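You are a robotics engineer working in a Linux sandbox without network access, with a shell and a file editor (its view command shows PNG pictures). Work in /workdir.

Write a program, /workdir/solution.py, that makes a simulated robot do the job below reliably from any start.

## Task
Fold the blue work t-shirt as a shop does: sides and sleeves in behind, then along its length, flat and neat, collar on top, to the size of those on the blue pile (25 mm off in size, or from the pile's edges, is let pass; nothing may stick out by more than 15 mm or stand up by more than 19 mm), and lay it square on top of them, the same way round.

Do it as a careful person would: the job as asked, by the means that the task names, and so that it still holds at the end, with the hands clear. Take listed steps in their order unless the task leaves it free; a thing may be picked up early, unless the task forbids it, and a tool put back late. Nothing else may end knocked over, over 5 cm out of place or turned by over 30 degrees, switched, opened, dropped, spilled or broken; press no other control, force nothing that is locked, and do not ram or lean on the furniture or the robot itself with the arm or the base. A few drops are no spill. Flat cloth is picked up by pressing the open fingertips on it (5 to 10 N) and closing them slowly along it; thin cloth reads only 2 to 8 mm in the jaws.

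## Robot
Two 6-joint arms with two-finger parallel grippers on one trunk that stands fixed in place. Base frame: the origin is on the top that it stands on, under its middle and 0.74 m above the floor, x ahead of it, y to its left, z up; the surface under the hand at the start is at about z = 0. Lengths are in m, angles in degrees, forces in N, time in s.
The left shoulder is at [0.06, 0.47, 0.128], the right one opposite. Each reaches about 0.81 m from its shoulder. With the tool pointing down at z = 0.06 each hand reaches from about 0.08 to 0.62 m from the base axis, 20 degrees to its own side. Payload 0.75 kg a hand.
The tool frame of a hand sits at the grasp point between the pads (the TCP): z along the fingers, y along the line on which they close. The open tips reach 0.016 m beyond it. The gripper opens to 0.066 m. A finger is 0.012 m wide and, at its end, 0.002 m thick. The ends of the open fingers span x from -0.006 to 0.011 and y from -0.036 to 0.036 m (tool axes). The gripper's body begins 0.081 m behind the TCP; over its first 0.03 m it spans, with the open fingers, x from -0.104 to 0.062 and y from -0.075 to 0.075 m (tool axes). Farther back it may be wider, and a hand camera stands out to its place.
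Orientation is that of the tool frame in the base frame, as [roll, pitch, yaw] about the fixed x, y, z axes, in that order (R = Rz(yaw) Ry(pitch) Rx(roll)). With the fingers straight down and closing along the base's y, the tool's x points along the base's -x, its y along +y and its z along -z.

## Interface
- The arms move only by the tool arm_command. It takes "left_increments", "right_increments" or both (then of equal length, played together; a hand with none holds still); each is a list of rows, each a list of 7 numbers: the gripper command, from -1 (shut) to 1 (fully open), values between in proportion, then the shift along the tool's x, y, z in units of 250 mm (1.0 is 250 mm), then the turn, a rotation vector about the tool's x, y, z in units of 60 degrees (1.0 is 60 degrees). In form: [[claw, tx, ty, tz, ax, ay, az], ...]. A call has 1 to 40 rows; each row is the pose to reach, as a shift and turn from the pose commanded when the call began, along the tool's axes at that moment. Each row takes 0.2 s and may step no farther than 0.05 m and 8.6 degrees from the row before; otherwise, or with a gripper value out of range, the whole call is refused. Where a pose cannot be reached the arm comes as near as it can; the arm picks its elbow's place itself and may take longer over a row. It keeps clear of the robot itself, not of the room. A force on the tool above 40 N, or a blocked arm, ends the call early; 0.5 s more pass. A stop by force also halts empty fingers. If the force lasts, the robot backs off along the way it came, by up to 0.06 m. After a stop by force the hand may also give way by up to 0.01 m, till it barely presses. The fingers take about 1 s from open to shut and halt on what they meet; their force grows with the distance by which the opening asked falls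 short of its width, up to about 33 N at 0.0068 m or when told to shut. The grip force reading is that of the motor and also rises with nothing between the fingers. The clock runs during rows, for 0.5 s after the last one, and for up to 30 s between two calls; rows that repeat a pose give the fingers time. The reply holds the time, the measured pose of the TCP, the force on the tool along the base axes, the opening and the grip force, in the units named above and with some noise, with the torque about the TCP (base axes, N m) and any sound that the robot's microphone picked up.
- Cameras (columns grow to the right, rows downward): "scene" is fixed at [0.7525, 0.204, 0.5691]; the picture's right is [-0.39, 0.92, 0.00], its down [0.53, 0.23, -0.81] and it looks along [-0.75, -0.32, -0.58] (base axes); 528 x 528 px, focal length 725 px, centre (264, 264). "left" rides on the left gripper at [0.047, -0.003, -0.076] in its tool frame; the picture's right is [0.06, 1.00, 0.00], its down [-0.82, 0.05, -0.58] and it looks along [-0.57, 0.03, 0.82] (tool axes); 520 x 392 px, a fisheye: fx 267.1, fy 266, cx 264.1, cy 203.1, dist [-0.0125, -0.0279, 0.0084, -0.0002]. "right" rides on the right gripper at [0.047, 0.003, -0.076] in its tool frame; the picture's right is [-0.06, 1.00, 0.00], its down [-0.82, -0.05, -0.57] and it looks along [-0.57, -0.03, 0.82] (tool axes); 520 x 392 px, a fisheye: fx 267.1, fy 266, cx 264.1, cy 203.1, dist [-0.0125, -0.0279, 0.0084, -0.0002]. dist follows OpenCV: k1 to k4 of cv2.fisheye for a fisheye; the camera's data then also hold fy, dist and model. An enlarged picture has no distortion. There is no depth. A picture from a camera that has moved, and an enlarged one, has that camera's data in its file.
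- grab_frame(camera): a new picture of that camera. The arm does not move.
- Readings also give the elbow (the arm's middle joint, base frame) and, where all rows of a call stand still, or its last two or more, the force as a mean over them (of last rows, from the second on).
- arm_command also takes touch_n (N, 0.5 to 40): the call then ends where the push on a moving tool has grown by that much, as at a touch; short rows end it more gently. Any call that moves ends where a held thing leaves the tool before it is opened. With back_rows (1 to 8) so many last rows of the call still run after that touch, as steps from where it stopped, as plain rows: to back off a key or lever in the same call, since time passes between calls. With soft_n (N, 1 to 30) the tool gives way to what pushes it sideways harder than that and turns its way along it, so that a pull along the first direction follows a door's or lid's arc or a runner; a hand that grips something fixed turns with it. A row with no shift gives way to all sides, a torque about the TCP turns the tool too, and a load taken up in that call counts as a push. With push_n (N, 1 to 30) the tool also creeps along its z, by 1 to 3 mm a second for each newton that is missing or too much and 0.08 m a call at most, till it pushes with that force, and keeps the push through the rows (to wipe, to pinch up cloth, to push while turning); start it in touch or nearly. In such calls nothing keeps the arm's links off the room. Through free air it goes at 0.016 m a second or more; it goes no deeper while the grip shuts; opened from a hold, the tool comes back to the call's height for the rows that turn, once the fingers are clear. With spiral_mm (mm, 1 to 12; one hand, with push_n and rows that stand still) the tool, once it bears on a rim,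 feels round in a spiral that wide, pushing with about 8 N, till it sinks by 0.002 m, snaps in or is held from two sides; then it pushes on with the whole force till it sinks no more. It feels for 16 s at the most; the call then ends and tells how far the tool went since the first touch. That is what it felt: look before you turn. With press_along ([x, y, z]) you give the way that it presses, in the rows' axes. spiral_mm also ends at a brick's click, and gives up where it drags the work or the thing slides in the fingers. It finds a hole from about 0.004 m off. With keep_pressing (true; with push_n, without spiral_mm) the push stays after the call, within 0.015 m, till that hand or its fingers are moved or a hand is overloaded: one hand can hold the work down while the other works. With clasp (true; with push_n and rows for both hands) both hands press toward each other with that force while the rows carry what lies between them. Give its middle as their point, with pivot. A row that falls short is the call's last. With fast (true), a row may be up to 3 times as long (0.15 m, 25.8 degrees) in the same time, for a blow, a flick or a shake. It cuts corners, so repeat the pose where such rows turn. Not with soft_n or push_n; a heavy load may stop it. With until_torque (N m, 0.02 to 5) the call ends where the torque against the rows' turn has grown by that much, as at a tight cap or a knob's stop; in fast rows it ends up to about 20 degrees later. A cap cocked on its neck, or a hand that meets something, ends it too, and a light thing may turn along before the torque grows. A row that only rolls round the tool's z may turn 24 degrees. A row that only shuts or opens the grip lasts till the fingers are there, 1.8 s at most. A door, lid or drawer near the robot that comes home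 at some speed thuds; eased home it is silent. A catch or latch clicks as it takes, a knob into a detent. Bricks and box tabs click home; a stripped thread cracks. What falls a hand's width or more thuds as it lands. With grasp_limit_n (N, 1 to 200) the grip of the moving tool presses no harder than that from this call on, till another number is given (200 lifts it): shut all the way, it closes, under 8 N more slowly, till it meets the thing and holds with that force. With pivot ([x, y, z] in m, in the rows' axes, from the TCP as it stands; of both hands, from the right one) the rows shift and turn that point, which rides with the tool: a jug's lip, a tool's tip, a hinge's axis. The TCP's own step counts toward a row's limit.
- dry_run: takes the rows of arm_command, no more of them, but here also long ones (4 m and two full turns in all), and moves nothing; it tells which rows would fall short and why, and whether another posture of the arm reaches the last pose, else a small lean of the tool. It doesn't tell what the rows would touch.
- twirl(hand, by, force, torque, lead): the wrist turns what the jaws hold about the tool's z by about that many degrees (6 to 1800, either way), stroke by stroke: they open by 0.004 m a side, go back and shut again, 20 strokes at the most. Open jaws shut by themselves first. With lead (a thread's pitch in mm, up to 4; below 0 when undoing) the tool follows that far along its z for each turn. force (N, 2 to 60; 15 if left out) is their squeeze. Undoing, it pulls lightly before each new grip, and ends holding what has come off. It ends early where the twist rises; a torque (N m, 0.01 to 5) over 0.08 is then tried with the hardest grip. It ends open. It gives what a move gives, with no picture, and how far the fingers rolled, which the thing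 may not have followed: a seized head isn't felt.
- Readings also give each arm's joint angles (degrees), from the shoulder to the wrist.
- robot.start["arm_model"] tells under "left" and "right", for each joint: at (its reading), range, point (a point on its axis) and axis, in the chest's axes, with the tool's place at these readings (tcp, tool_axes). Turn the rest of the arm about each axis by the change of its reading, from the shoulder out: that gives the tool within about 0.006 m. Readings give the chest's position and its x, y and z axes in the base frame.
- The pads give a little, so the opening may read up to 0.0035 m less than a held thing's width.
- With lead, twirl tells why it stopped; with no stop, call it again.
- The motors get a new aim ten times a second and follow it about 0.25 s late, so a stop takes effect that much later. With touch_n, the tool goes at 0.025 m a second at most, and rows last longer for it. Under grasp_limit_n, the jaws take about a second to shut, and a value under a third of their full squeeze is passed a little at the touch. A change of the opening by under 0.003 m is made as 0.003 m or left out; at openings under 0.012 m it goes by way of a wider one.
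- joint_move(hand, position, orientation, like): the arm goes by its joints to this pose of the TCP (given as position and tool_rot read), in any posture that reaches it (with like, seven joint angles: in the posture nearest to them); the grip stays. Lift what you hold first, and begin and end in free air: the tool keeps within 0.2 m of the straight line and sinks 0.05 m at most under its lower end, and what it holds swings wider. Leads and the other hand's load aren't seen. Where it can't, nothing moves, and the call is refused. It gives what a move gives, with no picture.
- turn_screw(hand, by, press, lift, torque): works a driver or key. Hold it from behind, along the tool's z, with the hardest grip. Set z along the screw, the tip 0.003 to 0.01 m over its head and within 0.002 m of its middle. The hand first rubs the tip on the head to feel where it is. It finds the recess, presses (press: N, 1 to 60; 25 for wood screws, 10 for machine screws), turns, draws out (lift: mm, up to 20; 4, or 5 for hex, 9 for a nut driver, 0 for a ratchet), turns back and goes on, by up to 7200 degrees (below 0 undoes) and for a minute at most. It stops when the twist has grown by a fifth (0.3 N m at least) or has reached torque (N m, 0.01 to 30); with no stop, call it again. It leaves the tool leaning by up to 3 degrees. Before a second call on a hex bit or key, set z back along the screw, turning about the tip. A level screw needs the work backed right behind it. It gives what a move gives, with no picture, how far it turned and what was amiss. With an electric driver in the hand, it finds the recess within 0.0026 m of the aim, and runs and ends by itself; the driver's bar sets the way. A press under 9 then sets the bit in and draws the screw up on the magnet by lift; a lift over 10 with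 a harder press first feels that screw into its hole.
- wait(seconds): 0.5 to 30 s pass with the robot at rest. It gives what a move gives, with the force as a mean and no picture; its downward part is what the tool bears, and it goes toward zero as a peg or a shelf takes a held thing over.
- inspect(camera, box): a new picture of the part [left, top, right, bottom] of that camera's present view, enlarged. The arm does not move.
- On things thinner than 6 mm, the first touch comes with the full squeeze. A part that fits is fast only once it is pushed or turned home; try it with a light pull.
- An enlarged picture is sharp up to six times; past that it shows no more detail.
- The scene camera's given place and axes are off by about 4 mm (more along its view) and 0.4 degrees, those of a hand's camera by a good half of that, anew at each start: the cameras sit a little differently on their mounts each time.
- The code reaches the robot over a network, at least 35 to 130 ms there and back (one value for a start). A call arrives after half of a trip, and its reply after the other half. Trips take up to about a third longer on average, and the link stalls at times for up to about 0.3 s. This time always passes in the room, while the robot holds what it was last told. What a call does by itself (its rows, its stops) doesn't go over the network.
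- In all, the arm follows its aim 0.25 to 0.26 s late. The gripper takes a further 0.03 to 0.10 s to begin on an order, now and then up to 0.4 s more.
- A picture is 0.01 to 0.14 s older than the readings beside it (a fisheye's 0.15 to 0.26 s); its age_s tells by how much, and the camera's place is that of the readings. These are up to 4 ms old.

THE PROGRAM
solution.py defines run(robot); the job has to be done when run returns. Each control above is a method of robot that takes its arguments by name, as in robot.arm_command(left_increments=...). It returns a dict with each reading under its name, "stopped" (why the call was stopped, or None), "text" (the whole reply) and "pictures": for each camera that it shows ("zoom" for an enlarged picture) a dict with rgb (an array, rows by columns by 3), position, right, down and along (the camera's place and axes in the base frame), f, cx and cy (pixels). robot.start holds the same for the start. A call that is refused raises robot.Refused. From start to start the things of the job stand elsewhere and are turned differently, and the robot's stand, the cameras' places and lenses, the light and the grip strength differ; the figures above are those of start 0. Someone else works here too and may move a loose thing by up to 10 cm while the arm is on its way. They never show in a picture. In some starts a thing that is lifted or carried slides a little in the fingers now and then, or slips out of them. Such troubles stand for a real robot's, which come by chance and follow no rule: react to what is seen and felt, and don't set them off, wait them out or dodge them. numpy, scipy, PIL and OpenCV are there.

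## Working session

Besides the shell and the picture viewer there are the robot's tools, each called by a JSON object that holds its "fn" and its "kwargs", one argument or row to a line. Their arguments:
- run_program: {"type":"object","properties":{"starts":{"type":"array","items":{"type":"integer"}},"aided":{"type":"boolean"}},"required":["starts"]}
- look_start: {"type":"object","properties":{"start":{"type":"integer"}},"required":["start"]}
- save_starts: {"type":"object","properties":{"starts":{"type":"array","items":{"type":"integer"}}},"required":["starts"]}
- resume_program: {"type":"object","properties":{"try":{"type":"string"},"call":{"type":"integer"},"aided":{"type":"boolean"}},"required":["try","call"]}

Start 0 reads:
time_s: 0.0
left_position: [0.3171, 0.1546, 0.2752]
left_tool_rot: [179.3, -0.7, 179.7]
left_wrist_force: [0.6, -0.9, -0.7]
left_wrist_torque: [0.02, -0.02, -0.02]
left_gripper_width: 0.066
left_gripper_force: 0.0
left_joint angles: [50.8, 11.3, 0.0, 66.2, 0.1, 103.4, 50.5]
left_elbow: [0.1339, 0.3791, 0.41]
right_position: [0.3154, -0.1575, 0.225]
right_tool_rot: [-179.4, -0.5, -179.8]
right_wrist_force: [0.7, 0.9, -0.9]
right_wrist_torque: [0.01, 0.03, 0.02]
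right_gripper_width: 0.066
right_gripper_force: 0.1
right_joint angles: [50.7, 9.2, 0.0, 78.9, 0.1, 92.7, 50.4]
right_elbow: [0.1271, -0.3871, 0.415]
chest position: [-0.0001, -0.0, 0.128]
chest axes: [[1.0, -0.0002, 0.0], [0.0002, 1.0, 0.0], [0.0, 0.0, 1.0]]
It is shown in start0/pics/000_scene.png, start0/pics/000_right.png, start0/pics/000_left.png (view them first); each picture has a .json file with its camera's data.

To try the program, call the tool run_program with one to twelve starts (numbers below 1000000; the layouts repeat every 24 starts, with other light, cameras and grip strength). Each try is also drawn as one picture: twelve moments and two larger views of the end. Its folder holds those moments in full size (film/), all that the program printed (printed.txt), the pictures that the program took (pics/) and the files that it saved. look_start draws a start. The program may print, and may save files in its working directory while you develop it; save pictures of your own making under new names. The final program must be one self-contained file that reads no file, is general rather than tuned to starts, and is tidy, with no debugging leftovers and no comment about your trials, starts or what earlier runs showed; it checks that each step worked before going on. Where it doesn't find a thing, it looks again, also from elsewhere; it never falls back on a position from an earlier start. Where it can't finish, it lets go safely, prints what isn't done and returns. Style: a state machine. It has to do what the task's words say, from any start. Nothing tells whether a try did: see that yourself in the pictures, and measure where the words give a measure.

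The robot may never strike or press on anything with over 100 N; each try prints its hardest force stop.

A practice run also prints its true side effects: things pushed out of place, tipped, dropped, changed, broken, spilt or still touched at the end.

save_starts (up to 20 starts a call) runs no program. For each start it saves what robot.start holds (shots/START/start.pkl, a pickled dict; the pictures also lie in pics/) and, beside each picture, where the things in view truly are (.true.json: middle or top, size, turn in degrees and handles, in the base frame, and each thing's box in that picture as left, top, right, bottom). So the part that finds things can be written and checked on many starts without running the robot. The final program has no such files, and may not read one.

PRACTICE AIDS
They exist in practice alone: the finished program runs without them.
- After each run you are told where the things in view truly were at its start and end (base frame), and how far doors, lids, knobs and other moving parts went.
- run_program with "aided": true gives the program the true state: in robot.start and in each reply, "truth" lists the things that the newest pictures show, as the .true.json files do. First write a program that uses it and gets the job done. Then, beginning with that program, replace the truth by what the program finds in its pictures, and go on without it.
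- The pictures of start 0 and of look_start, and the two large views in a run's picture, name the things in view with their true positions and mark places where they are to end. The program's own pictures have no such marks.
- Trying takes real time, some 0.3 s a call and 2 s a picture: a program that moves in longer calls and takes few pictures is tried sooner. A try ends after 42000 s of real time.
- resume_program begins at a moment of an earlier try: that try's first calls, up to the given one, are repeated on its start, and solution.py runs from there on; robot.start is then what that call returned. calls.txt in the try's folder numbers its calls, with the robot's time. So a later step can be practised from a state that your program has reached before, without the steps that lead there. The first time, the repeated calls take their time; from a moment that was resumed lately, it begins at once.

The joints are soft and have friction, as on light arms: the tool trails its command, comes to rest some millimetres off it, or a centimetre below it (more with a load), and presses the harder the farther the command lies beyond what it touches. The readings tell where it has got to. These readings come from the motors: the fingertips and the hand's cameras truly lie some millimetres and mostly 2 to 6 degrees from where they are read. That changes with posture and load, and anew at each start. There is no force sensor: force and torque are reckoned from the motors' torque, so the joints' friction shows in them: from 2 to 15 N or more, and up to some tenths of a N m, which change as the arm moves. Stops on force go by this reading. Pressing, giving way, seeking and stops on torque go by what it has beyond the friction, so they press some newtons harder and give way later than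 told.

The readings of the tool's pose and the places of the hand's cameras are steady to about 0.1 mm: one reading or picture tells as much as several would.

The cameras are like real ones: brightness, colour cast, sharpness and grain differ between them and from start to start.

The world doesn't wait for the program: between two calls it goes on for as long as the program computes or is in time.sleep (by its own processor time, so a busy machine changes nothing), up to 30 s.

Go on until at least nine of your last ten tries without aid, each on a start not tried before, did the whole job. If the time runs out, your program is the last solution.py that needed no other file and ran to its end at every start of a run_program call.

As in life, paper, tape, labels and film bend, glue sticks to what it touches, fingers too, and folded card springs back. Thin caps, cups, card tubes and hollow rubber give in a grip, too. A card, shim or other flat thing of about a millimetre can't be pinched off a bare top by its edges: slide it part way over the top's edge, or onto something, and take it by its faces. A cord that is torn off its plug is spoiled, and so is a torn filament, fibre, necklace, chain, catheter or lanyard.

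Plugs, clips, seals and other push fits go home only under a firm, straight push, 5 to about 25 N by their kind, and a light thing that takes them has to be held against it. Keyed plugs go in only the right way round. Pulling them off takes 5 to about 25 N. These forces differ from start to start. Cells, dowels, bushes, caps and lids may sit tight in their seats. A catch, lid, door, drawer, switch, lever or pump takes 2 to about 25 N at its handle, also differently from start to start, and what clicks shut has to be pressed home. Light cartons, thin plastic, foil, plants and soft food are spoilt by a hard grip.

```bash
cd /workdir; ls -laR . | head -50; cat start0/pics/*.json; nproc; free -g; python3 -c "import cv2, numpy, scipy; print(cv2.__version__, numpy.__version__, scipy.__version__)"; pip list 2>/dev/null
```

```text
.:
total 16
drwxr-xr-x  4 agent agent 4096 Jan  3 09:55 .
drwxr-xr-x 22 root  root  4096 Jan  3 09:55 ..
drwxr-xr-x  2 agent agent 4096 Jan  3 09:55 pics
drwxr-xr-x  3 agent agent 4096 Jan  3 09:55 start0

./pics:
total 8
drwxr-xr-x 2 agent agent 4096 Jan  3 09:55 .
drwxr-xr-x 4 agent agent 4096 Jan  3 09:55 ..

./start0:
total 12
drwxr-xr-x 3 agent agent 4096 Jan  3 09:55 .
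drwxr-xr-x 4 agent agent 4096 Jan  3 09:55 ..
drwxr-xr-x 2 agent agent 4096 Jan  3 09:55 pics

./start0/pics:
total 884
drwxr-xr-x 2 agent agent   4096 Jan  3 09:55 .
drwxr-xr-x 3 agent agent   4096 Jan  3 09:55 ..
-rw-r--r-- 1 agent agent    276 Jan  1  1970 000_left.json
-rw-r--r-- 1 agent agent 254940 Jan  1  1970 000_left.png
-rw-r--r-- 1 agent agent    278 Jan  1  1970 000_right.json
-rw-r--r-- 1 agent agent 227494 Jan  1  1970 000_right.png
-rw-r--r-- 1 agent agent    196 Jan  1  1970 000_scene.json
-rw-r--r-- 1 agent agent 393227 Jan  1  1970 000_scene.png
{"position": [0.2689, 0.1511, 0.3519], "right": [-0.0546, 0.9984, 0.0118], "down": [0.8239, 0.0385, 0.5654], "along": [0.5641, 0.0406, -0.8247], "f": 267.1, "cx": 264.1, "cy": 203.1, "fy": 266.0, "dist": [-0.0125, -0.0279, 0.0084, -0.0002], "model": "fisheye", "age_s": 0.244}{"position": [0.2686, -0.153, 0.3018], "right": [0.0556, 0.9984, -0.0118], "down": [0.8225, -0.0391, 0.5674], "along": [0.5661, -0.0413, -0.8233], "f": 267.1, "cx": 264.1, "cy": 203.1, "fy": 266.0, "dist": [-0.0125, -0.0279, 0.0084, -0.0002], "model": "fisheye", "age_s": 0.204}{"position": [0.7525, 0.204, 0.5691], "right": [-0.3928, 0.9196, 0.0], "down": [0.533, 0.2277, -0.8149], "along": [-0.7494, -0.3201, -0.5796], "f": 725.3, "cx": 264.0, "cy": 264.0, "age_s": 0.044}2
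               total        used        free      shared  buff/cache   available
Mem:               3           0           3           0           0           3
Swap:              0           0           0
4.12.0 2.3.5 1.16.1
```

View /workdir/start0/pics/000_scene.png

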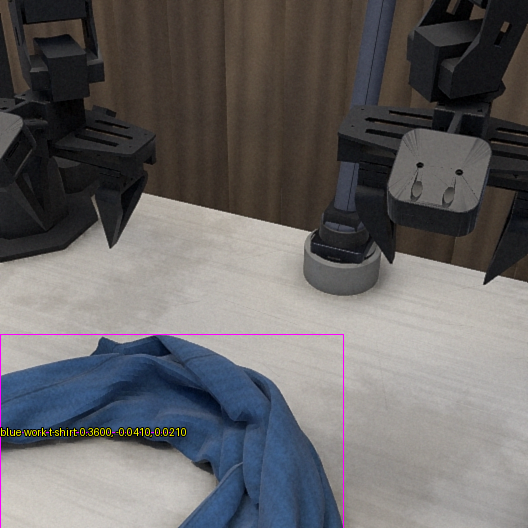

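View /workdir/start0/pics/000_left.png

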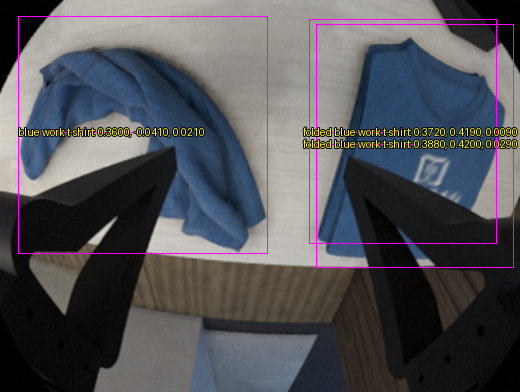

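View /workdir/start0/pics/000_right.png

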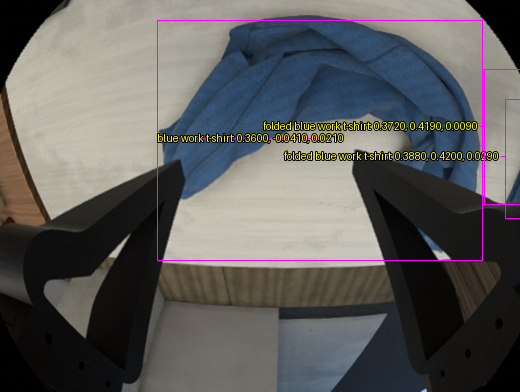

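{"fn": "save_starts", "kwargs": {
  "starts": [0,1,2,3,4,5,6,7,8,9,10,11]
}}

```text
shots/0: start.pkl, pics/000_scene.true.json, pics/000_right.true.json, pics/000_left.true.json
shots/1: start.pkl, pics/000_scene.true.json, pics/000_right.true.json, pics/000_left.true.json
shots/2: start.pkl, pics/000_scene.true.json, pics/000_right.true.json, pics/000_left.true.json
shots/3: start.pkl, pics/000_scene.true.json, pics/000_right.true.json, pics/000_left.true.json
shots/4: start.pkl, pics/000_scene.true.json, pics/000_right.true.json, pics/000_left.true.json
shots/5: start.pkl, pics/000_scene.true.json, pics/000_right.true.json, pics/000_left.true.json
shots/6: start.pkl, pics/000_scene.true.json, pics/000_right.true.json, pics/000_left.true.json
shots/7: start.pkl, pics/000_scene.true.json, pics/000_right.true.json, pics/000_left.true.json
shots/8: start.pkl, pics/000_scene.true.json, pics/000_right.true.json, pics/000_left.true.json
shots/9: start.pkl, pics/000_scene.true.json, pics/000_right.true.json, pics/000_left.true.json
shots/10: start.pkl, pics/000_scene.true.json, pics/000_right.true.json, pics/000_left.true.json
shots/11: start.pkl, pics/000_scene.true.json, pics/000_right.true.json, pics/000_left.true.json
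```

{"fn": "look_start", "kwargs": {
  "start": 1
}}

```text
time_s: 0.0
left_position: [0.288, 0.0019, 0.2225]
left_tool_rot: [179.0, -0.5, 179.7]
left_wrist_force: [0.8, -1.5, 0.8]
left_wrist_torque: [0.0, 0.02, -0.01]
left_gripper_width: 0.066
left_gripper_force: 0.0
left_joint angles: [64.0, 42.6, 0.0, 25.1, 0.0, 113.4, 63.7]
left_elbow: [0.1679, 0.2479, 0.3081]
right_position: [0.3329, -0.2526, 0.2253]
right_tool_rot: [-179.5, -0.5, -179.9]
right_wrist_force: [0.5, -0.6, -0.2]
right_wrist_torque: [-0.01, -0.03, 0.0]
right_gripper_width: 0.066
right_gripper_force: 0.2
right_joint angles: [38.6, -1.5, 0.0, 92.4, -0.1, 89.9, 38.4]
right_elbow: [0.1001, -0.4381, 0.43]
chest position: [-0.0002, 0.0001, 0.128]
chest axes: [[1.0, -0.0002, 0.0], [0.0002, 1.0, 0.0], [0.0, 0.0, 1.0]]
pictures: runs/002_start1/pics/000_scene.png, runs/002_start1/pics/000_right.png, runs/002_start1/pics/000_left.png
```

{"fn": "save_starts", "kwargs": {
  "starts": [12,13,14,15,16,17,18,19,20,21,22,23]
}}

```text
shots/12: start.pkl, pics/000_scene.true.json, pics/000_right.true.json, pics/000_left.true.json
shots/13: start.pkl, pics/000_scene.true.json, pics/000_right.true.json, pics/000_left.true.json
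shots/14: start.pkl, pics/000_scene.true.json, pics/000_right.true.json, pics/000_left.true.json
shots/15: start.pkl, pics/000_scene.true.json, pics/000_right.true.json, pics/000_left.true.json
shots/16: start.pkl, pics/000_scene.true.json, pics/000_right.true.json, pics/000_left.true.json
shots/17: start.pkl, pics/000_scene.true.json, pics/000_right.true.json, pics/000_left.true.json
shots/18: start.pkl, pics/000_scene.true.json, pics/000_right.true.json, pics/000_left.true.json
shots/19: start.pkl, pics/000_scene.true.json, pics/000_right.true.json, pics/000_left.true.json
shots/20: start.pkl, pics/000_scene.true.json, pics/000_right.true.json, pics/000_left.true.json
shots/21: start.pkl, pics/000_scene.true.json, pics/000_right.true.json, pics/000_left.true.json
shots/22: start.pkl, pics/000_scene.true.json, pics/000_right.true.json, pics/000_left.true.json
shots/23: start.pkl, pics/000_scene.true.json, pics/000_right.true.json, pics/000_left.true.json
```

```bash
cd /workdir; ls -R shots/0 runs; cat shots/0/pics/*.true.json; python3 -c "
import pickle
d=pickle.load(open('shots/0/start.pkl','rb'))
for k,v in d.items():
    if k=='pictures':
        for c,p in v.items(): print(c,{a:(b.shape if a=='rgb' else b) for a,b in p.items()})
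    else: print(k,v)
"
```

```text
runs:
002_start1

runs/002_start1:
pics

runs/002_start1/pics:
000_left.json
000_left.png
000_right.json
000_right.png
000_scene.json
000_scene.png

shots/0:
pics
start.pkl

shots/0/pics:
000_left.json
000_left.png
000_left.true.json
000_right.json
000_right.png
000_right.true.json
000_scene.json
000_scene.png
000_scene.true.json
{"time_s": 0.0, "things": [{"name": "blue work t-shirt", "centre": [0.36, -0.041, 0.021], "corners": [[0.582, 0.14, 0.012], [0.382, 0.127, 0.001], [0.257, -0.201, 0.025], [0.465, -0.3, 0.001]], "top_z": 0.081, "own_corners": [[0.582, 0.14, 0.012], [0.514, -0.009, 0.002], [0.292, -0.217, 0.008], [0.379, 0.031, 0.035]], "lies_open": 0.23, "neck": [0.323, -0.238, 0.002], "box": [18, 16, 267, 253]}, {"name": "folded blue work t-shirt", "centre": [0.388, 0.42, 0.029], "size": [0.286, 0.372, 0.02], "yaw": 89.0, "tilt": 0, "foot_top_z": [0.02, 0.039], "box": [316, 24, 513, 267]}, {"name": "folded blue work t-shirt", "centre": [0.372, 0.419, 0.009], "size": [0.286, 0.372, 0.02], "yaw": 86.0, "tilt": 0, "foot_top_z": [-0.004, 0.022], "box": [309, 19, 496, 243]}]}{"time_s": 0.0, "things": [{"name": "blue work t-shirt", "centre": [0.36, -0.041, 0.021], "corners": [[0.582, 0.14, 0.012], [0.382, 0.127, 0.001], [0.257, -0.201, 0.025], [0.465, -0.3, 0.001]], "top_z": 0.081, "own_corners": [[0.582, 0.14, 0.012], [0.514, -0.009, 0.002], [0.292, -0.217, 0.008], [0.379, 0.031, 0.035]], "lies_open": 0.23, "neck": [0.323, -0.238, 0.002], "box": [157, 20, 482, 260]}, {"name": "folded blue work t-shirt", "centre": [0.388, 0.42, 0.029], "size": [0.286, 0.372, 0.02], "yaw": 89.0, "tilt": 0, "foot_top_z": [0.02, 0.039], "box": [505, 99, 553, 218]}, {"name": "folded blue work t-shirt", "centre": [0.372, 0.419, 0.009], "size": [0.286, 0.372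, 0.02], "yaw": 86.0, "tilt": 0, "foot_top_z": [-0.004, 0.022], "box": [484, 69, 553, 204]}]}{"time_s": 0.0, "things": [{"name": "blue work t-shirt", "centre": [0.36, -0.041, 0.021], "corners": [[0.582, 0.14, 0.012], [0.382, 0.127, 0.001], [0.257, -0.201, 0.025], [0.465, -0.3, 0.001]], "top_z": 0.081, "own_corners": [[0.582, 0.14, 0.012], [0.514, -0.009, 0.002], [0.292, -0.217, 0.008], [0.379, 0.031, 0.035]], "lies_open": 0.23, "neck": [0.323, -0.238, 0.002], "box": [0, 334, 343, 528]}, {"name": "folded blue work t-shirt", "centre": [0.388, 0.42, 0.029], "size": [0.286, 0.372, 0.02], "yaw": 89.0, "tilt": 0, "foot_top_z": [0.02, 0.039]}, {"name": "folded blue work t-shirt", "centre": [0.372, 0.419, 0.009], "size": [0.286, 0.372, 0.02], "yaw": 86.0, "tilt": 0, "foot_top_z": [-0.004, 0.022]}]}stopped None
text time_s: 0.0
left_position: [0.3171, 0.1546, 0.2752]
left_tool_rot: [179.3, -0.7, 179.7]
left_wrist_force: [0.6, -0.9, -0.7]
left_wrist_torque: [0.02, -0.02, -0.02]
left_gripper_width: 0.066
left_gripper_force: 0.0
left_joint angles: [50.8, 11.3, 0.0, 66.2, 0.1, 103.4, 50.5]
left_elbow: [0.1339, 0.3791, 0.41]
right_position: [0.3154, -0.1575, 0.225]
right_tool_rot: [-179.4, -0.5, -179.8]
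right_wrist_force: [0.7, 0.9, -0.9]
right_wrist_torque: [0.01, 0.03, 0.02]
right_gripper_width: 0.066
right_gripper_force: 0.1
right_joint angles: [50.7, 9.2, 0.0, 78.9, 0.1, 92.7, 50.4]
right_elbow: [0.1271, -0.3871, 0.415]
chest position: [-0.0001, -0.0, 0.128]
chest axes: [[1.0, -0.0002, 0.0], [0.0002, 1.0, 0.0], [0.0, 0.0, 1.0]]
time_s 0.0
left_position [0.3171, 0.1546, 0.2752]
left_tool_rot [179.3, -0.7, 179.7]
left_wrist_force [0.6, -0.9, -0.7]
left_wrist_torque [0.02, -0.02, -0.02]
left_gripper_width 0.066
left_gripper_force 0.0
left_joint angles [50.8, 11.3, 0.0, 66.2, 0.1, 103.4, 50.5]
left_elbow [0.1339, 0.3791, 0.41]
right_position [0.3154, -0.1575, 0.225]
right_tool_rot [-179.4, -0.5, -179.8]
right_wrist_force [0.7, 0.9, -0.9]
right_wrist_torque [0.01, 0.03, 0.02]
right_gripper_width 0.066
right_gripper_force 0.1
right_joint angles [50.7, 9.2, 0.0, 78.9, 0.1, 92.7, 50.4]
right_elbow [0.1271, -0.3871, 0.415]
chest position [-0.0001, -0.0, 0.128]
chest axes [[1.0, -0.0002, 0.0], [0.0002, 1.0, 0.0], [0.0, 0.0, 1.0]]
scene {'position': array([0.7525, 0.204 , 0.5691]), 'right': array([-0.3928,  0.9196,  0.    ]), 'down': array([ 0.533 ,  0.2277, -0.8149]), 'along': array([-0.7494, -0.3201, -0.5796]), 'f': 725.3, 'cx': 264.0, 'cy': 264.0, 'age_s': 0.044, 'rgb': (528, 528, 3)}
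right {'position': array([ 0.2686, -0.153 ,  0.3018]), 'right': array([ 0.0556,  0.9984, -0.0118]), 'down': array([ 0.8225, -0.0391,  0.5674]), 'along': array([ 0.5661, -0.0413, -0.8233]), 'f': 267.1, 'cx': 264.1, 'cy': 203.1, 'fy': 266.0, 'dist': array([-0.0125, -0.0279,  0.0084, -0.0002]), 'model': 'fisheye', 'age_s': 0.204, 'rgb': (392, 520, 3)}
left {'position': array([0.2689, 0.1511, 0.3519]), 'right': array([-0.0546,  0.9984,  0.0118]), 'down': array([0.8239, 0.0385, 0.5654]), 'along': array([ 0.5641,  0.0406, -0.8247]), 'f': 267.1, 'cx': 264.1, 'cy': 203.1, 'fy': 266.0, 'dist': array([-0.0125, -0.0279,  0.0084, -0.0002]), 'model': 'fisheye', 'age_s': 0.244, 'rgb': (392, 520, 3)}
arm_model {'left': {'at': [50.78, 11.33, 0.0, 66.25, 0.15, 103.4, 50.47], 'range': [[-175.0, 175.0], [-104.0, 70.0], [0.0, 0.0], [2.0, 178.0], [-175.0, 175.0], [-105.0, 126.0], [-175.0, 175.0]], 'point': [[0.06, 0.47, -0.048], [0.06, 0.47, 0.0], [0.06, 0.47, 0.0], [0.1342, 0.3791, 0.2825], [0.2577, 0.2278, 0.3255], [0.3194, 0.1522, 0.3471], [0.3181, 0.1534, 0.2423]], 'axis': [[0.0, 0.0, -1.0], [0.7747, 0.6324, 0.0], [0.0, 0.0, 0.0], [0.7747, 0.6324, 0.0], [-0.6175, 0.7565, -0.2152], [0.775, 0.6319, -0.0025], [0.0127, -0.0115, 0.9999]], 'slides': [False, False, False, False, False, False, False], 'tcp': [0.317, 0.1545, 0.1473], 'tool_axes': [[-0.9999, 0.0051, 0.0119], [0.0052, 0.9999, 0.0115], [-0.0119, 0.0115, -0.9999]]}, 'right': {'at': [50.73, 9.2, 0.0, 78.92, 0.06, 92.72, 50.45], 'range': [[-175.0, 175.0], [-104.0, 70.0], [0.0, 0.0], [2.0, 178.0], [-175.0, 175.0], [-105.0, 126.0], [-175.0, 175.0]], 'point': [[0.06, -0.47, -0.048], [0.06, -0.47, 0.0], [0.06, -0.47, 0.0], [0.1276, -0.3873, 0.2866], [0.2541, -0.2326, 0.2932], [0.3174, -0.1552, 0.2965], [0.3163, -0.1563, 0.1917]], 'axis': [[0.0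, 0.0, 1.0], [-0.7742, 0.6329, 0.0], [0.0, 0.0, 0.0], [-0.7742, 0.6329, 0.0], [0.6326, 0.7738, 0.0328], [-0.7742, 0.6329, 0.001], [-0.0101, -0.0107, -0.9999]], 'slides': [False, False, False, False, False, False, False], 'tcp': [0.3154, -0.1573, 0.0968], 'tool_axes': [[-0.9999, -0.0042, 0.0093], [-0.0043, 0.9999, -0.0107], [-0.0093, -0.0107, -0.9999]]}}
```

```bash
cd /workdir; mkdir -p dev viz; cat > dev/overview.py <<'E'
import pickle, json, numpy as np, cv2
for g in range(4):
    rows=[]
    for s in range(g*6,g*6+6):
        d=pickle.load(open(f'shots/{s}/start.pkl','rb'))
        ims=[cv2.resize(d['pictures']['scene']['rgb'],(300,300))]+[cv2.resize(d['pictures'][c]['rgb'],(398,300)) for c in ('right','left')]
        r=np.hstack(ims).copy(); cv2.putText(r,str(s),(5,25),0,1,(255,255,0),2)
        rows.append(r)
    im=np.hstack([np.vstack(rows[:3]),np.vstack(rows[3:])])
    cv2.imwrite(f'viz/over{g}.png',im[...,::-1])
for s in range(24):
    d=pickle.load(open(f'shots/{s}/start.pkl','rb'))
    th={}
    for c in ('scene','left','right'):
        for t in json.load(open(f'shots/{s}/pics/000_{c}.true.json'))['things']:
            t.pop('box',None); th[json.dumps(t)]=t
    print(s,d['left_position'],d['right_position'],d['pictures']['scene']['position'],d['pictures']['scene']['along'],d['pictures']['scene']['f'], d['arm_model']['left']['point'][1])
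    for t in th.values(): print('   ',t)
E
python3 dev/overview.py
```

```text
0 [0.3171, 0.1546, 0.2752] [0.3154, -0.1575, 0.225] [0.7525 0.204  0.5691] [-0.7494 -0.3201 -0.5796] 725.3 [0.06, 0.47, 0.0]
    {'name': 'blue work t-shirt', 'centre': [0.36, -0.041, 0.021], 'corners': [[0.582, 0.14, 0.012], [0.382, 0.127, 0.001], [0.257, -0.201, 0.025], [0.465, -0.3, 0.001]], 'top_z': 0.081, 'own_corners': [[0.582, 0.14, 0.012], [0.514, -0.009, 0.002], [0.292, -0.217, 0.008], [0.379, 0.031, 0.035]], 'lies_open': 0.23, 'neck': [0.323, -0.238, 0.002]}
    {'name': 'folded blue work t-shirt', 'centre': [0.388, 0.42, 0.029], 'size': [0.286, 0.372, 0.02], 'yaw': 89.0, 'tilt': 0, 'foot_top_z': [0.02, 0.039]}
    {'name': 'folded blue work t-shirt', 'centre': [0.372, 0.419, 0.009], 'size': [0.286, 0.372, 0.02], 'yaw': 86.0, 'tilt': 0, 'foot_top_z': [-0.004, 0.022]}
1 [0.288, 0.0019, 0.2225] [0.3329, -0.2526, 0.2253] [ 1.1208 -0.1297  0.7486] [-8.273e-01  1.000e-04 -5.618e-01] 725.3 [0.06, 0.47, 0.0]
    {'name': 'blue work t-shirt', 'centre': [0.394, -0.159, 0.021], 'corners': [[0.595, 0.046, 0.012], [0.396, 0.011, 0.001], [0.309, -0.329, 0.025], [0.527, -0.405, 0.001]], 'top_z': 0.081, 'own_corners': [[0.595, 0.046, 0.012], [0.543, -0.11, 0.002], [0.345, -0.341, 0.008], [0.405, -0.085, 0.035]], 'lies_open': 0.23, 'neck': [0.379, -0.359, 0.002]}
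2 [0.3952, 0.4708, 0.2033] [0.2817, -0.3496, 0.3134] [ 1.2404 -0.2291  0.8821] [-0.7763  0.2245 -0.589 ] 588.8 [0.06, 0.47, 0.0]
    {'name': 'blue work t-shirt', 'centre': [0.35, -0.206, 0.021], 'corners': [[0.525, -0.424, 0.001], [0.51, 0.032, 0.012], [0.322, -0.038, 0.001], [0.297, -0.388, 0.025]], 'top_z': 0.081, 'own_corners': [[0.51, 0.032, 0.012], [0.488, -0.131, 0.002], [0.335, -0.394, 0.008], [0.347, -0.131, 0.035]], 'lies_open': 0.23, 'neck': [0.371, -0.405, 0.002]}
    {'name': 'folded blue work t-shirt', 'centre': [0.347, 0.246, 0.029], 'size': [0.286, 0.372, 0.02], 'yaw': 102.0, 'tilt': 0, 'foot_top_z': [0.02, 0.039]}
    {'name': 'folded blue work t-shirt', 'centre': [0.334, 0.234, 0.009], 'size': [0.286, 0.372, 0.02], 'yaw': 100.0, 'tilt': 0, 'foot_top_z': [-0.004, 0.022]}
3 [0.3965, 0.4708, 0.2758] [0.3046, -0.45, 0.2814] [ 1.2704 -0.4176  0.8726] [-0.7651  0.3185 -0.5597] 562.4 [0.06, 0.47, 0.0]
    {'name': 'blue work t-shirt', 'centre': [0.333, -0.264, 0.021], 'corners': [[0.562, -0.092, 0.012], [0.361, -0.097, 0.001], [0.224, -0.42, 0.025], [0.428, -0.528, 0.001]], 'top_z': 0.081, 'own_corners': [[0.562, -0.092, 0.012], [0.488, -0.238, 0.002], [0.258, -0.437, 0.008], [0.354, -0.193, 0.035]], 'lies_open': 0.23, 'neck': [0.288, -0.46, 0.002]}
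    {'name': 'folded blue work t-shirt', 'centre': [0.358, 0.295, 0.029], 'size': [0.286, 0.372, 0.02], 'yaw': 103.0, 'tilt': 0, 'foot_top_z': [0.02, 0.039]}
    {'name': 'folded blue work t-shirt', 'centre': [0.345, 0.283, 0.009], 'size': [0.286, 0.372, 0.02], 'yaw': 100.0, 'tilt': 0, 'foot_top_z': [-0.004, 0.022]}
4 [0.3561, 0.2178, 0.224] [0.3394, -0.094, 0.2236] [ 0.7081 -0.1404  0.643 ] [-0.6303  0.347  -0.6945] 725.3 [0.06, 0.47, 0.0]
    {'name': 'blue work t-shirt', 'centre': [0.377, 0.007, 0.021], 'corners': [[0.55, -0.213, 0.001], [0.539, 0.243, 0.012], [0.35, 0.174, 0.001], [0.323, -0.175, 0.025]], 'top_z': 0.081, 'own_corners': [[0.539, 0.243, 0.012], [0.516, 0.081, 0.002], [0.361, -0.181, 0.008], [0.374, 0.081, 0.035]], 'lies_open': 0.23, 'neck': [0.396, -0.193, 0.002]}
    {'name': 'folded blue work t-shirt', 'centre': [0.386, 0.565, 0.029], 'size': [0.286, 0.372, 0.02], 'yaw': 96.0, 'tilt': 0, 'foot_top_z': [0.02, 0.039]}
    {'name': 'folded blue work t-shirt', 'centre': [0.372, 0.553, 0.009], 'size': [0.286, 0.372, 0.02], 'yaw': 93.0, 'tilt': 0, 'foot_top_z': [-0.004, 0.022]}
5 [0.3164, 0.1565, 0.2576] [0.2824, -0.0588, 0.2653] [-0.005   0.4643  0.6588] [ 0.3866 -0.6879 -0.6143] 725.3 [0.06, 0.47, 0.0]
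    {'name': 'blue work t-shirt', 'centre': [0.324, -0.014, 0.021], 'corners': [[0.544, -0.187, 0.001], [0.427, 0.254, 0.012], [0.259, 0.143, 0.001], [0.314, -0.203, 0.025]], 'top_z': 0.081, 'own_corners': [[0.427, 0.254, 0.012], [0.442, 0.091, 0.002], [0.353, -0.2, 0.008], [0.305, 0.058, 0.035]], 'lies_open': 0.23, 'neck': [0.39, -0.203, 0.002]}
6 [0.3428, 0.0804, 0.223] [0.3043, -0.1794, 0.2571] [ 0.8037 -0.0833  0.5309] [-0.8497  0.06   -0.5238] 725.3 [0.06, 0.47, 0.0]
    {'name': 'blue work t-shirt', 'centre': [0.307, -0.012, 0.021], 'corners': [[0.547, 0.145, 0.012], [0.346, 0.154, 0.001], [0.188, -0.159, 0.025], [0.384, -0.281, 0.001]], 'top_z': 0.081, 'own_corners': [[0.547, 0.145, 0.012], [0.464, 0.004, 0.002], [0.221, -0.179, 0.008], [0.333, 0.058, 0.035]], 'lies_open': 0.23, 'neck': [0.249, -0.204, 0.002]}
    {'name': 'folded blue work t-shirt', 'centre': [0.371, 0.451, 0.029], 'size': [0.286, 0.372, 0.02], 'yaw': 98.0, 'tilt': 0, 'foot_top_z': [0.02, 0.039]}
    {'name': 'folded blue work t-shirt', 'centre': [0.357, 0.436, 0.009], 'size': [0.286, 0.372, 0.02], 'yaw': 96.0, 'tilt': 0, 'foot_top_z': [-0.004, 0.022]}
7 [0.3961, 0.4694, 0.2481] [0.368, -0.4699, 0.2535] [ 0.7914 -0.1741  0.9556] [-0.5642 -0.113  -0.8178] 725.3 [0.06, 0.47, 0.0]
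    {'name': 'blue work t-shirt', 'centre': [0.324, -0.201, 0.021], 'corners': [[0.488, -0.428, 0.001], [0.496, 0.028, 0.012], [0.304, -0.033, 0.001], [0.262, -0.381, 0.025]], 'top_z': 0.081, 'own_corners': [[0.496, 0.028, 0.012], [0.466, -0.133, 0.002], [0.3, -0.389, 0.008], [0.325, -0.127, 0.035]], 'lies_open': 0.23, 'neck': [0.335, -0.402, 0.002]}
    {'name': 'folded blue work t-shirt', 'centre': [0.292, 0.234, 0.029], 'size': [0.286, 0.372, 0.02], 'yaw': 81.0, 'tilt': 0, 'foot_top_z': [0.02, 0.039]}
    {'name': 'folded blue work t-shirt', 'centre': [0.276, 0.234, 0.009], 'size': [0.286, 0.372, 0.02], 'yaw': 79.0, 'tilt': 0, 'foot_top_z': [-0.004, 0.022]}
8 [0.2884, 0.0044, 0.2229] [0.3208, -0.3337, 0.3097] [ 0.7061 -0.5158  0.5569] [-0.6744  0.5326 -0.5113] 725.3 [0.06, 0.47, 0.0]
    {'name': 'blue work t-shirt', 'centre': [0.356, -0.064, 0.021], 'corners': [[0.577, 0.119, 0.012], [0.376, 0.104, 0.001], [0.255, -0.225, 0.025], [0.463, -0.323, 0.001]], 'top_z': 0.081, 'own_corners': [[0.577, 0.119, 0.012], [0.51, -0.031, 0.002], [0.29, -0.241, 0.008], [0.374, 0.008, 0.035]], 'lies_open': 0.23, 'neck': [0.321, -0.262, 0.002]}
9 [0.3177, 0.154, 0.251] [0.2785, -0.0721, 0.2602] [-0.1123  0.3509  0.6712] [ 0.5816 -0.5059 -0.637 ] 725.3 [0.06, 0.47, 0.0]
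    {'name': 'blue work t-shirt', 'centre': [0.347, 0.067, 0.021], 'corners': [[0.515, -0.157, 0.001], [0.515, 0.299, 0.012], [0.324, 0.235, 0.001], [0.288, -0.114, 0.025]], 'top_z': 0.081, 'own_corners': [[0.515, 0.299, 0.012], [0.487, 0.137, 0.002], [0.326, -0.121, 0.008], [0.346, 0.141, 0.035]], 'lies_open': 0.23, 'neck': [0.361, -0.133, 0.002]}
    {'name': 'folded blue work t-shirt', 'centre': [0.375, 0.541, 0.029], 'size': [0.286, 0.372, 0.02], 'yaw': 92.0, 'tilt': 0, 'foot_top_z': [0.02, 0.039]}
10 [0.3392, 0.0939, 0.2232] [0.3313, -0.1203, 0.252] [ 0.7758 -0.0055  0.5737] [-0.8121 -0.0143 -0.5834] 725.3 [0.06, 0.47, 0.0]
    {'name': 'blue work t-shirt', 'centre': [0.288, 0.01, 0.021], 'corners': [[0.453, -0.217, 0.001], [0.459, 0.239, 0.012], [0.268, 0.178, 0.001], [0.227, -0.17, 0.025]], 'top_z': 0.081, 'own_corners': [[0.459, 0.239, 0.012], [0.429, 0.078, 0.002], [0.264, -0.178, 0.008], [0.289, 0.084, 0.035]], 'lies_open': 0.23, 'neck': [0.3, -0.191, 0.002]}
    {'name': 'folded blue work t-shirt', 'centre': [0.379, 0.45, 0.029], 'size': [0.286, 0.372, 0.02], 'yaw': 91.0, 'tilt': 0, 'foot_top_z': [0.02, 0.039]}
    {'name': 'folded blue work t-shirt', 'centre': [0.361, 0.445, 0.009], 'size': [0.286, 0.372, 0.02], 'yaw': 89.0, 'tilt': 0, 'foot_top_z': [-0.004, 0.022]}
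11 [0.3949, 0.4704, 0.2024] [0.3303, -0.3731, 0.3134] [0.8665 0.1104 0.8536] [-0.6889 -0.0779 -0.7207] 396.5 [0.06, 0.47, 0.0]
    {'name': 'blue work t-shirt', 'centre': [0.317, -0.177, 0.021], 'corners': [[0.507, 0.038, 0.012], [0.311, -0.007, 0.001], [0.24, -0.351, 0.025], [0.461, -0.416, 0.001]], 'top_z': 0.081, 'own_corners': [[0.507, 0.038, 0.012], [0.463, -0.121, 0.002], [0.277, -0.361, 0.008], [0.323, -0.103, 0.035]], 'lies_open': 0.23, 'neck': [0.311, -0.378, 0.002]}
    {'name': 'folded blue work t-shirt', 'centre': [0.368, 0.313, 0.029], 'size': [0.286, 0.372, 0.02], 'yaw': 71.0, 'tilt': 0, 'foot_top_z': [0.02, 0.039]}
    {'name': 'folded blue work t-shirt', 'centre': [0.354, 0.304, 0.009], 'size': [0.286, 0.372, 0.02], 'yaw': 69.0, 'tilt': 0, 'foot_top_z': [-0.004, 0.022]}
12 [0.3213, 0.1458, 0.2688] [0.3297, -0.1254, 0.2241] [ 0.7017 -0.1779  0.6262] [-0.6682  0.3411 -0.6612] 725.3 [0.06, 0.47, 0.0]
    {'name': 'blue work t-shirt', 'centre': [0.326, 0.031, 0.021], 'corners': [[0.498, -0.189, 0.001], [0.489, 0.267, 0.012], [0.3, 0.199, 0.001], [0.271, -0.151, 0.025]], 'top_z': 0.081, 'own_corners': [[0.489, 0.267, 0.012], [0.465, 0.104, 0.002], [0.309, -0.157, 0.008], [0.324, 0.105, 0.035]], 'lies_open': 0.23, 'neck': [0.344, -0.169, 0.002]}
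13 [0.2887, -0.0011, 0.2231] [0.2684, -0.368, 0.2641] [ 1.0632 -0.4109  0.7428] [-0.8028  0.2251 -0.5521] 725.3 [0.06, 0.47, 0.0]
    {'name': 'blue work t-shirt', 'centre': [0.313, -0.267, 0.021], 'corners': [[0.5, -0.475, 0.001], [0.459, -0.021, 0.012], [0.275, -0.102, 0.001], [0.27, -0.452, 0.025]], 'top_z': 0.081, 'own_corners': [[0.459, -0.021, 0.012], [0.446, -0.184, 0.002], [0.309, -0.456, 0.008], [0.305, -0.193, 0.035]], 'lies_open': 0.23, 'neck': [0.345, -0.465, 0.002]}
    {'name': 'folded blue work t-shirt', 'centre': [0.363, 0.326, 0.029], 'size': [0.286, 0.372, 0.02], 'yaw': 80.0, 'tilt': 0, 'foot_top_z': [0.02, 0.039]}
    {'name': 'folded blue work t-shirt', 'centre': [0.348, 0.324, 0.009], 'size': [0.286, 0.372, 0.02], 'yaw': 77.0, 'tilt': 0, 'foot_top_z': [-0.004, 0.022]}
14 [0.3968, 0.4706, 0.2847] [0.3761, -0.3973, 0.2892] [ 0.835  -0.4689  0.6979] [-0.5998  0.5106 -0.6161] 488.7 [0.06, 0.47, 0.0]
    {'name': 'blue work t-shirt', 'centre': [0.347, -0.236, 0.021], 'corners': [[0.593, -0.089, 0.012], [0.392, -0.073, 0.001], [0.222, -0.379, 0.025], [0.413, -0.508, 0.001]], 'top_z': 0.081, 'own_corners': [[0.593, -0.089, 0.012], [0.504, -0.227, 0.002], [0.254, -0.4, 0.008], [0.376, -0.168, 0.035]], 'lies_open': 0.23, 'neck': [0.282, -0.426, 0.002]}
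    {'name': 'folded blue work t-shirt', 'centre': [0.319, 0.23, 0.029], 'size': [0.286, 0.372, 0.02], 'yaw': 85.0, 'tilt': 0, 'foot_top_z': [0.02, 0.039]}
    {'name': 'folded blue work t-shirt', 'centre': [0.302, 0.233, 0.009], 'size': [0.286, 0.372, 0.02], 'yaw': 82.0, 'tilt': 0, 'foot_top_z': [-0.004, 0.022]}
15 [0.3409, 0.088, 0.223] [0.334, -0.2496, 0.2254] [ 0.6528 -0.4414  0.5643] [-0.5773  0.6052 -0.5481] 725.3 [0.06, 0.47, 0.0]
    {'name': 'blue work t-shirt', 'centre': [0.314, -0.015, 0.021], 'corners': [[0.516, 0.188, 0.012], [0.318, 0.154, 0.001], [0.228, -0.185, 0.025], [0.445, -0.263, 0.001]], 'top_z': 0.081, 'own_corners': [[0.516, 0.188, 0.012], [0.464, 0.032, 0.002], [0.264, -0.197, 0.008], [0.325, 0.058, 0.035]], 'lies_open': 0.23, 'neck': [0.297, -0.215, 0.002]}
    {'name': 'folded blue work t-shirt', 'centre': [0.364, 0.386, 0.029], 'size': [0.286, 0.372, 0.02], 'yaw': 90.0, 'tilt': 0, 'foot_top_z': [0.02, 0.039]}
    {'name': 'folded blue work t-shirt', 'centre': [0.347, 0.382, 0.009], 'size': [0.286, 0.372, 0.02], 'yaw': 88.0, 'tilt': 0, 'foot_top_z': [-0.004, 0.022]}
16 [0.3376, 0.1007, 0.2236] [0.3957, -0.4694, 0.2176] [-0.0085  0.2752  0.7541] [ 0.465  -0.5185 -0.7176] 725.3 [0.06, 0.47, 0.0]
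    {'name': 'blue work t-shirt', 'centre': [0.35, -0.02, 0.021], 'corners': [[0.584, 0.145, 0.012], [0.383, 0.146, 0.001], [0.235, -0.172, 0.025], [0.436, -0.286, 0.001]], 'top_z': 0.081, 'own_corners': [[0.584, 0.145, 0.012], [0.505, 0.001, 0.002], [0.269, -0.191, 0.008], [0.373, 0.051, 0.035]], 'lies_open': 0.23, 'neck': [0.298, -0.214, 0.002]}
    {'name': 'folded blue work t-shirt', 'centre': [0.363, 0.501, 0.029], 'size': [0.286, 0.372, 0.02], 'yaw': 100.0, 'tilt': 0, 'foot_top_z': [0.02, 0.039]}
    {'name': 'folded blue work t-shirt', 'centre': [0.349, 0.486, 0.009], 'size': [0.286, 0.372, 0.02], 'yaw': 97.0, 'tilt': 0, 'foot_top_z': [-0.004, 0.022]}
17 [0.2887, -0.0029, 0.2229] [0.328, -0.4538, 0.2631] [ 0.6745 -0.5783  0.6248] [-0.608   0.5045 -0.6131] 725.3 [0.06, 0.47, 0.0]
    {'name': 'blue work t-shirt', 'centre': [0.348, -0.252, 0.021], 'corners': [[0.606, -0.127, 0.012], [0.408, -0.093, 0.001], [0.211, -0.383, 0.025], [0.39, -0.528, 0.001]], 'top_z': 0.081, 'own_corners': [[0.606, -0.127, 0.012], [0.505, -0.256, 0.002], [0.241, -0.407, 0.008], [0.383, -0.186, 0.035]], 'lies_open': 0.23, 'neck': [0.266, -0.435, 0.002]}
    {'name': 'folded blue work t-shirt', 'centre': [0.363, 0.292, 0.029], 'size': [0.286, 0.372, 0.02], 'yaw': 85.0, 'tilt': 0, 'foot_top_z': [0.02, 0.039]}
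    {'name': 'folded blue work t-shirt', 'centre': [0.346, 0.295, 0.009], 'size': [0.286, 0.372, 0.02], 'yaw': 83.0, 'tilt': 0, 'foot_top_z': [-0.004, 0.022]}
18 [0.2853, 0.0397, 0.2725] [0.3319, -0.2523, 0.225] [ 0.7829 -0.033   0.5612] [-0.8156 -0.115  -0.5671] 725.3 [0.06, 0.47, 0.0]
    {'name': 'blue work t-shirt', 'centre': [0.297, -0.106, 0.021], 'corners': [[0.522, -0.272, 0.001], [0.39, 0.165, 0.012], [0.226, 0.048, 0.001], [0.292, -0.296, 0.025]], 'top_z': 0.081, 'own_corners': [[0.39, 0.165, 0.012], [0.411, 0.002, 0.002], [0.331, -0.292, 0.008], [0.275, -0.035, 0.035]], 'lies_open': 0.23, 'neck': [0.368, -0.294, 0.002]}
    {'name': 'folded blue work t-shirt', 'centre': [0.386, 0.4, 0.029], 'size': [0.286, 0.372, 0.02], 'yaw': 87.0, 'tilt': 0, 'foot_top_z': [0.02, 0.039]}
    {'name': 'folded blue work t-shirt', 'centre': [0.37, 0.401, 0.009], 'size': [0.286, 0.372, 0.02], 'yaw': 84.0, 'tilt': 0, 'foot_top_z': [-0.004, 0.022]}
19 [0.3358, 0.1061, 0.2232] [0.2886, -0.2051, 0.2894] [ 0.6702 -0.1482  0.7072] [-0.6279  0.1637 -0.7609] 725.3 [0.06, 0.47, 0.0]
    {'name': 'blue work t-shirt', 'centre': [0.373, -0.006, 0.021], 'corners': [[0.606, 0.161, 0.012], [0.405, 0.16, 0.001], [0.26, -0.159, 0.025], [0.462, -0.272, 0.001]], 'top_z': 0.081, 'own_corners': [[0.606, 0.161, 0.012], [0.529, 0.016, 0.002], [0.294, -0.178, 0.008], [0.396, 0.064, 0.035]], 'lies_open': 0.23, 'neck': [0.324, -0.201, 0.002]}
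    {'name': 'folded blue work t-shirt', 'centre': [0.362, 0.41, 0.029], 'size': [0.286, 0.372, 0.02], 'yaw': 79.0, 'tilt': 0, 'foot_top_z': [0.02, 0.039]}
    {'name': 'folded blue work t-shirt', 'centre': [0.346, 0.408, 0.009], 'size': [0.286, 0.372, 0.02], 'yaw': 77.0, 'tilt': 0, 'foot_top_z': [-0.004, 0.022]}
20 [0.3109, 0.168, 0.2747] [0.3309, -0.1224, 0.2512] [ 0.9918 -0.2755  0.7315] [-0.773   0.334  -0.5394] 725.3 [0.06, 0.47, 0.0]
    {'name': 'blue work t-shirt', 'centre': [0.25, -0.03, 0.021], 'corners': [[0.435, 0.189, 0.012], [0.24, 0.14, 0.001], [0.178, -0.206, 0.025], [0.401, -0.266, 0.001]], 'top_z': 0.081, 'own_corners': [[0.435, 0.189, 0.012], [0.396, 0.03, 0.002], [0.215, -0.215, 0.008], [0.255, 0.044, 0.035]], 'lies_open': 0.23, 'neck': [0.25, -0.231, 0.002]}
    {'name': 'folded blue work t-shirt', 'centre': [0.36, 0.464, 0.029], 'size': [0.286, 0.372, 0.02], 'yaw': 89.0, 'tilt': 0, 'foot_top_z': [0.02, 0.039]}
    {'name': 'folded blue work t-shirt', 'centre': [0.343, 0.463, 0.009], 'size': [0.286, 0.372, 0.02], 'yaw': 86.0, 'tilt': 0, 'foot_top_z': [-0.004, 0.022]}
21 [0.3264, 0.1331, 0.2239] [0.3115, -0.1655, 0.2245] [0.6414 0.0072 0.7386] [-0.5864 -0.0412 -0.809 ] 725.3 [0.06, 0.47, 0.0]
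    {'name': 'blue work t-shirt', 'centre': [0.374, 0.018, 0.021], 'corners': [[0.578, 0.22, 0.012], [0.379, 0.188, 0.001], [0.287, -0.151, 0.025], [0.504, -0.23, 0.001]], 'top_z': 0.081, 'own_corners': [[0.578, 0.22, 0.012], [0.524, 0.065, 0.002], [0.323, -0.164, 0.008], [0.386, 0.091, 0.035]], 'lies_open': 0.23, 'neck': [0.356, -0.182, 0.002]}
22 [0.3374, 0.0999, 0.2239] [0.3953, -0.4711, 0.221] [ 0.2121 -0.7444  0.7173] [ 0.1024  0.7351 -0.6701] 690.4 [0.06, 0.47, 0.0]
    {'name': 'blue work t-shirt', 'centre': [0.408, -0.001, 0.021], 'corners': [[0.596, 0.216, 0.012], [0.4, 0.168, 0.001], [0.334, -0.176, 0.025], [0.556, -0.239, 0.001]], 'top_z': 0.081, 'own_corners': [[0.596, 0.216, 0.012], [0.554, 0.057, 0.002], [0.372, -0.186, 0.008], [0.414, 0.073, 0.035]], 'lies_open': 0.23, 'neck': [0.406, -0.202, 0.002]}
    {'name': 'worktop oil bottle', 'centre': [0.545, -0.825, 0.052], 'size': [0.039, 0.039, 0.104], 'yaw': 90.0, 'tilt': 0, 'foot_top_z': [0.0, 0.104]}
23 [0.3949, 0.4708, 0.2027] [0.3034, -0.3229, 0.3196] [1.16   0.1585 1.0142] [-0.7392 -0.0698 -0.6698] 601.5 [0.06, 0.47, 0.0]
    {'name': 'blue work t-shirt', 'centre': [0.361, -0.145, 0.021], 'corners': [[0.605, 0.006, 0.012], [0.404, 0.019, 0.001], [0.237, -0.289, 0.025], [0.43, -0.416, 0.001]], 'top_z': 0.081, 'own_corners': [[0.605, 0.006, 0.012], [0.517, -0.133, 0.002], [0.27, -0.31, 0.008], [0.389, -0.076, 0.035]], 'lies_open': 0.23, 'neck': [0.298, -0.335, 0.002]}
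    {'name': 'folded blue work t-shirt', 'centre': [0.329, 0.21, 0.029], 'size': [0.286, 0.372, 0.02], 'yaw': 81.0, 'tilt': 0, 'foot_top_z': [0.02, 0.039]}
    {'name': 'folded blue work t-shirt', 'centre': [0.313, 0.21, 0.009], 'size': [0.286, 0.372, 0.02], 'yaw': 79.0, 'tilt': 0, 'foot_top_z': [-0.004, 0.022]}
```

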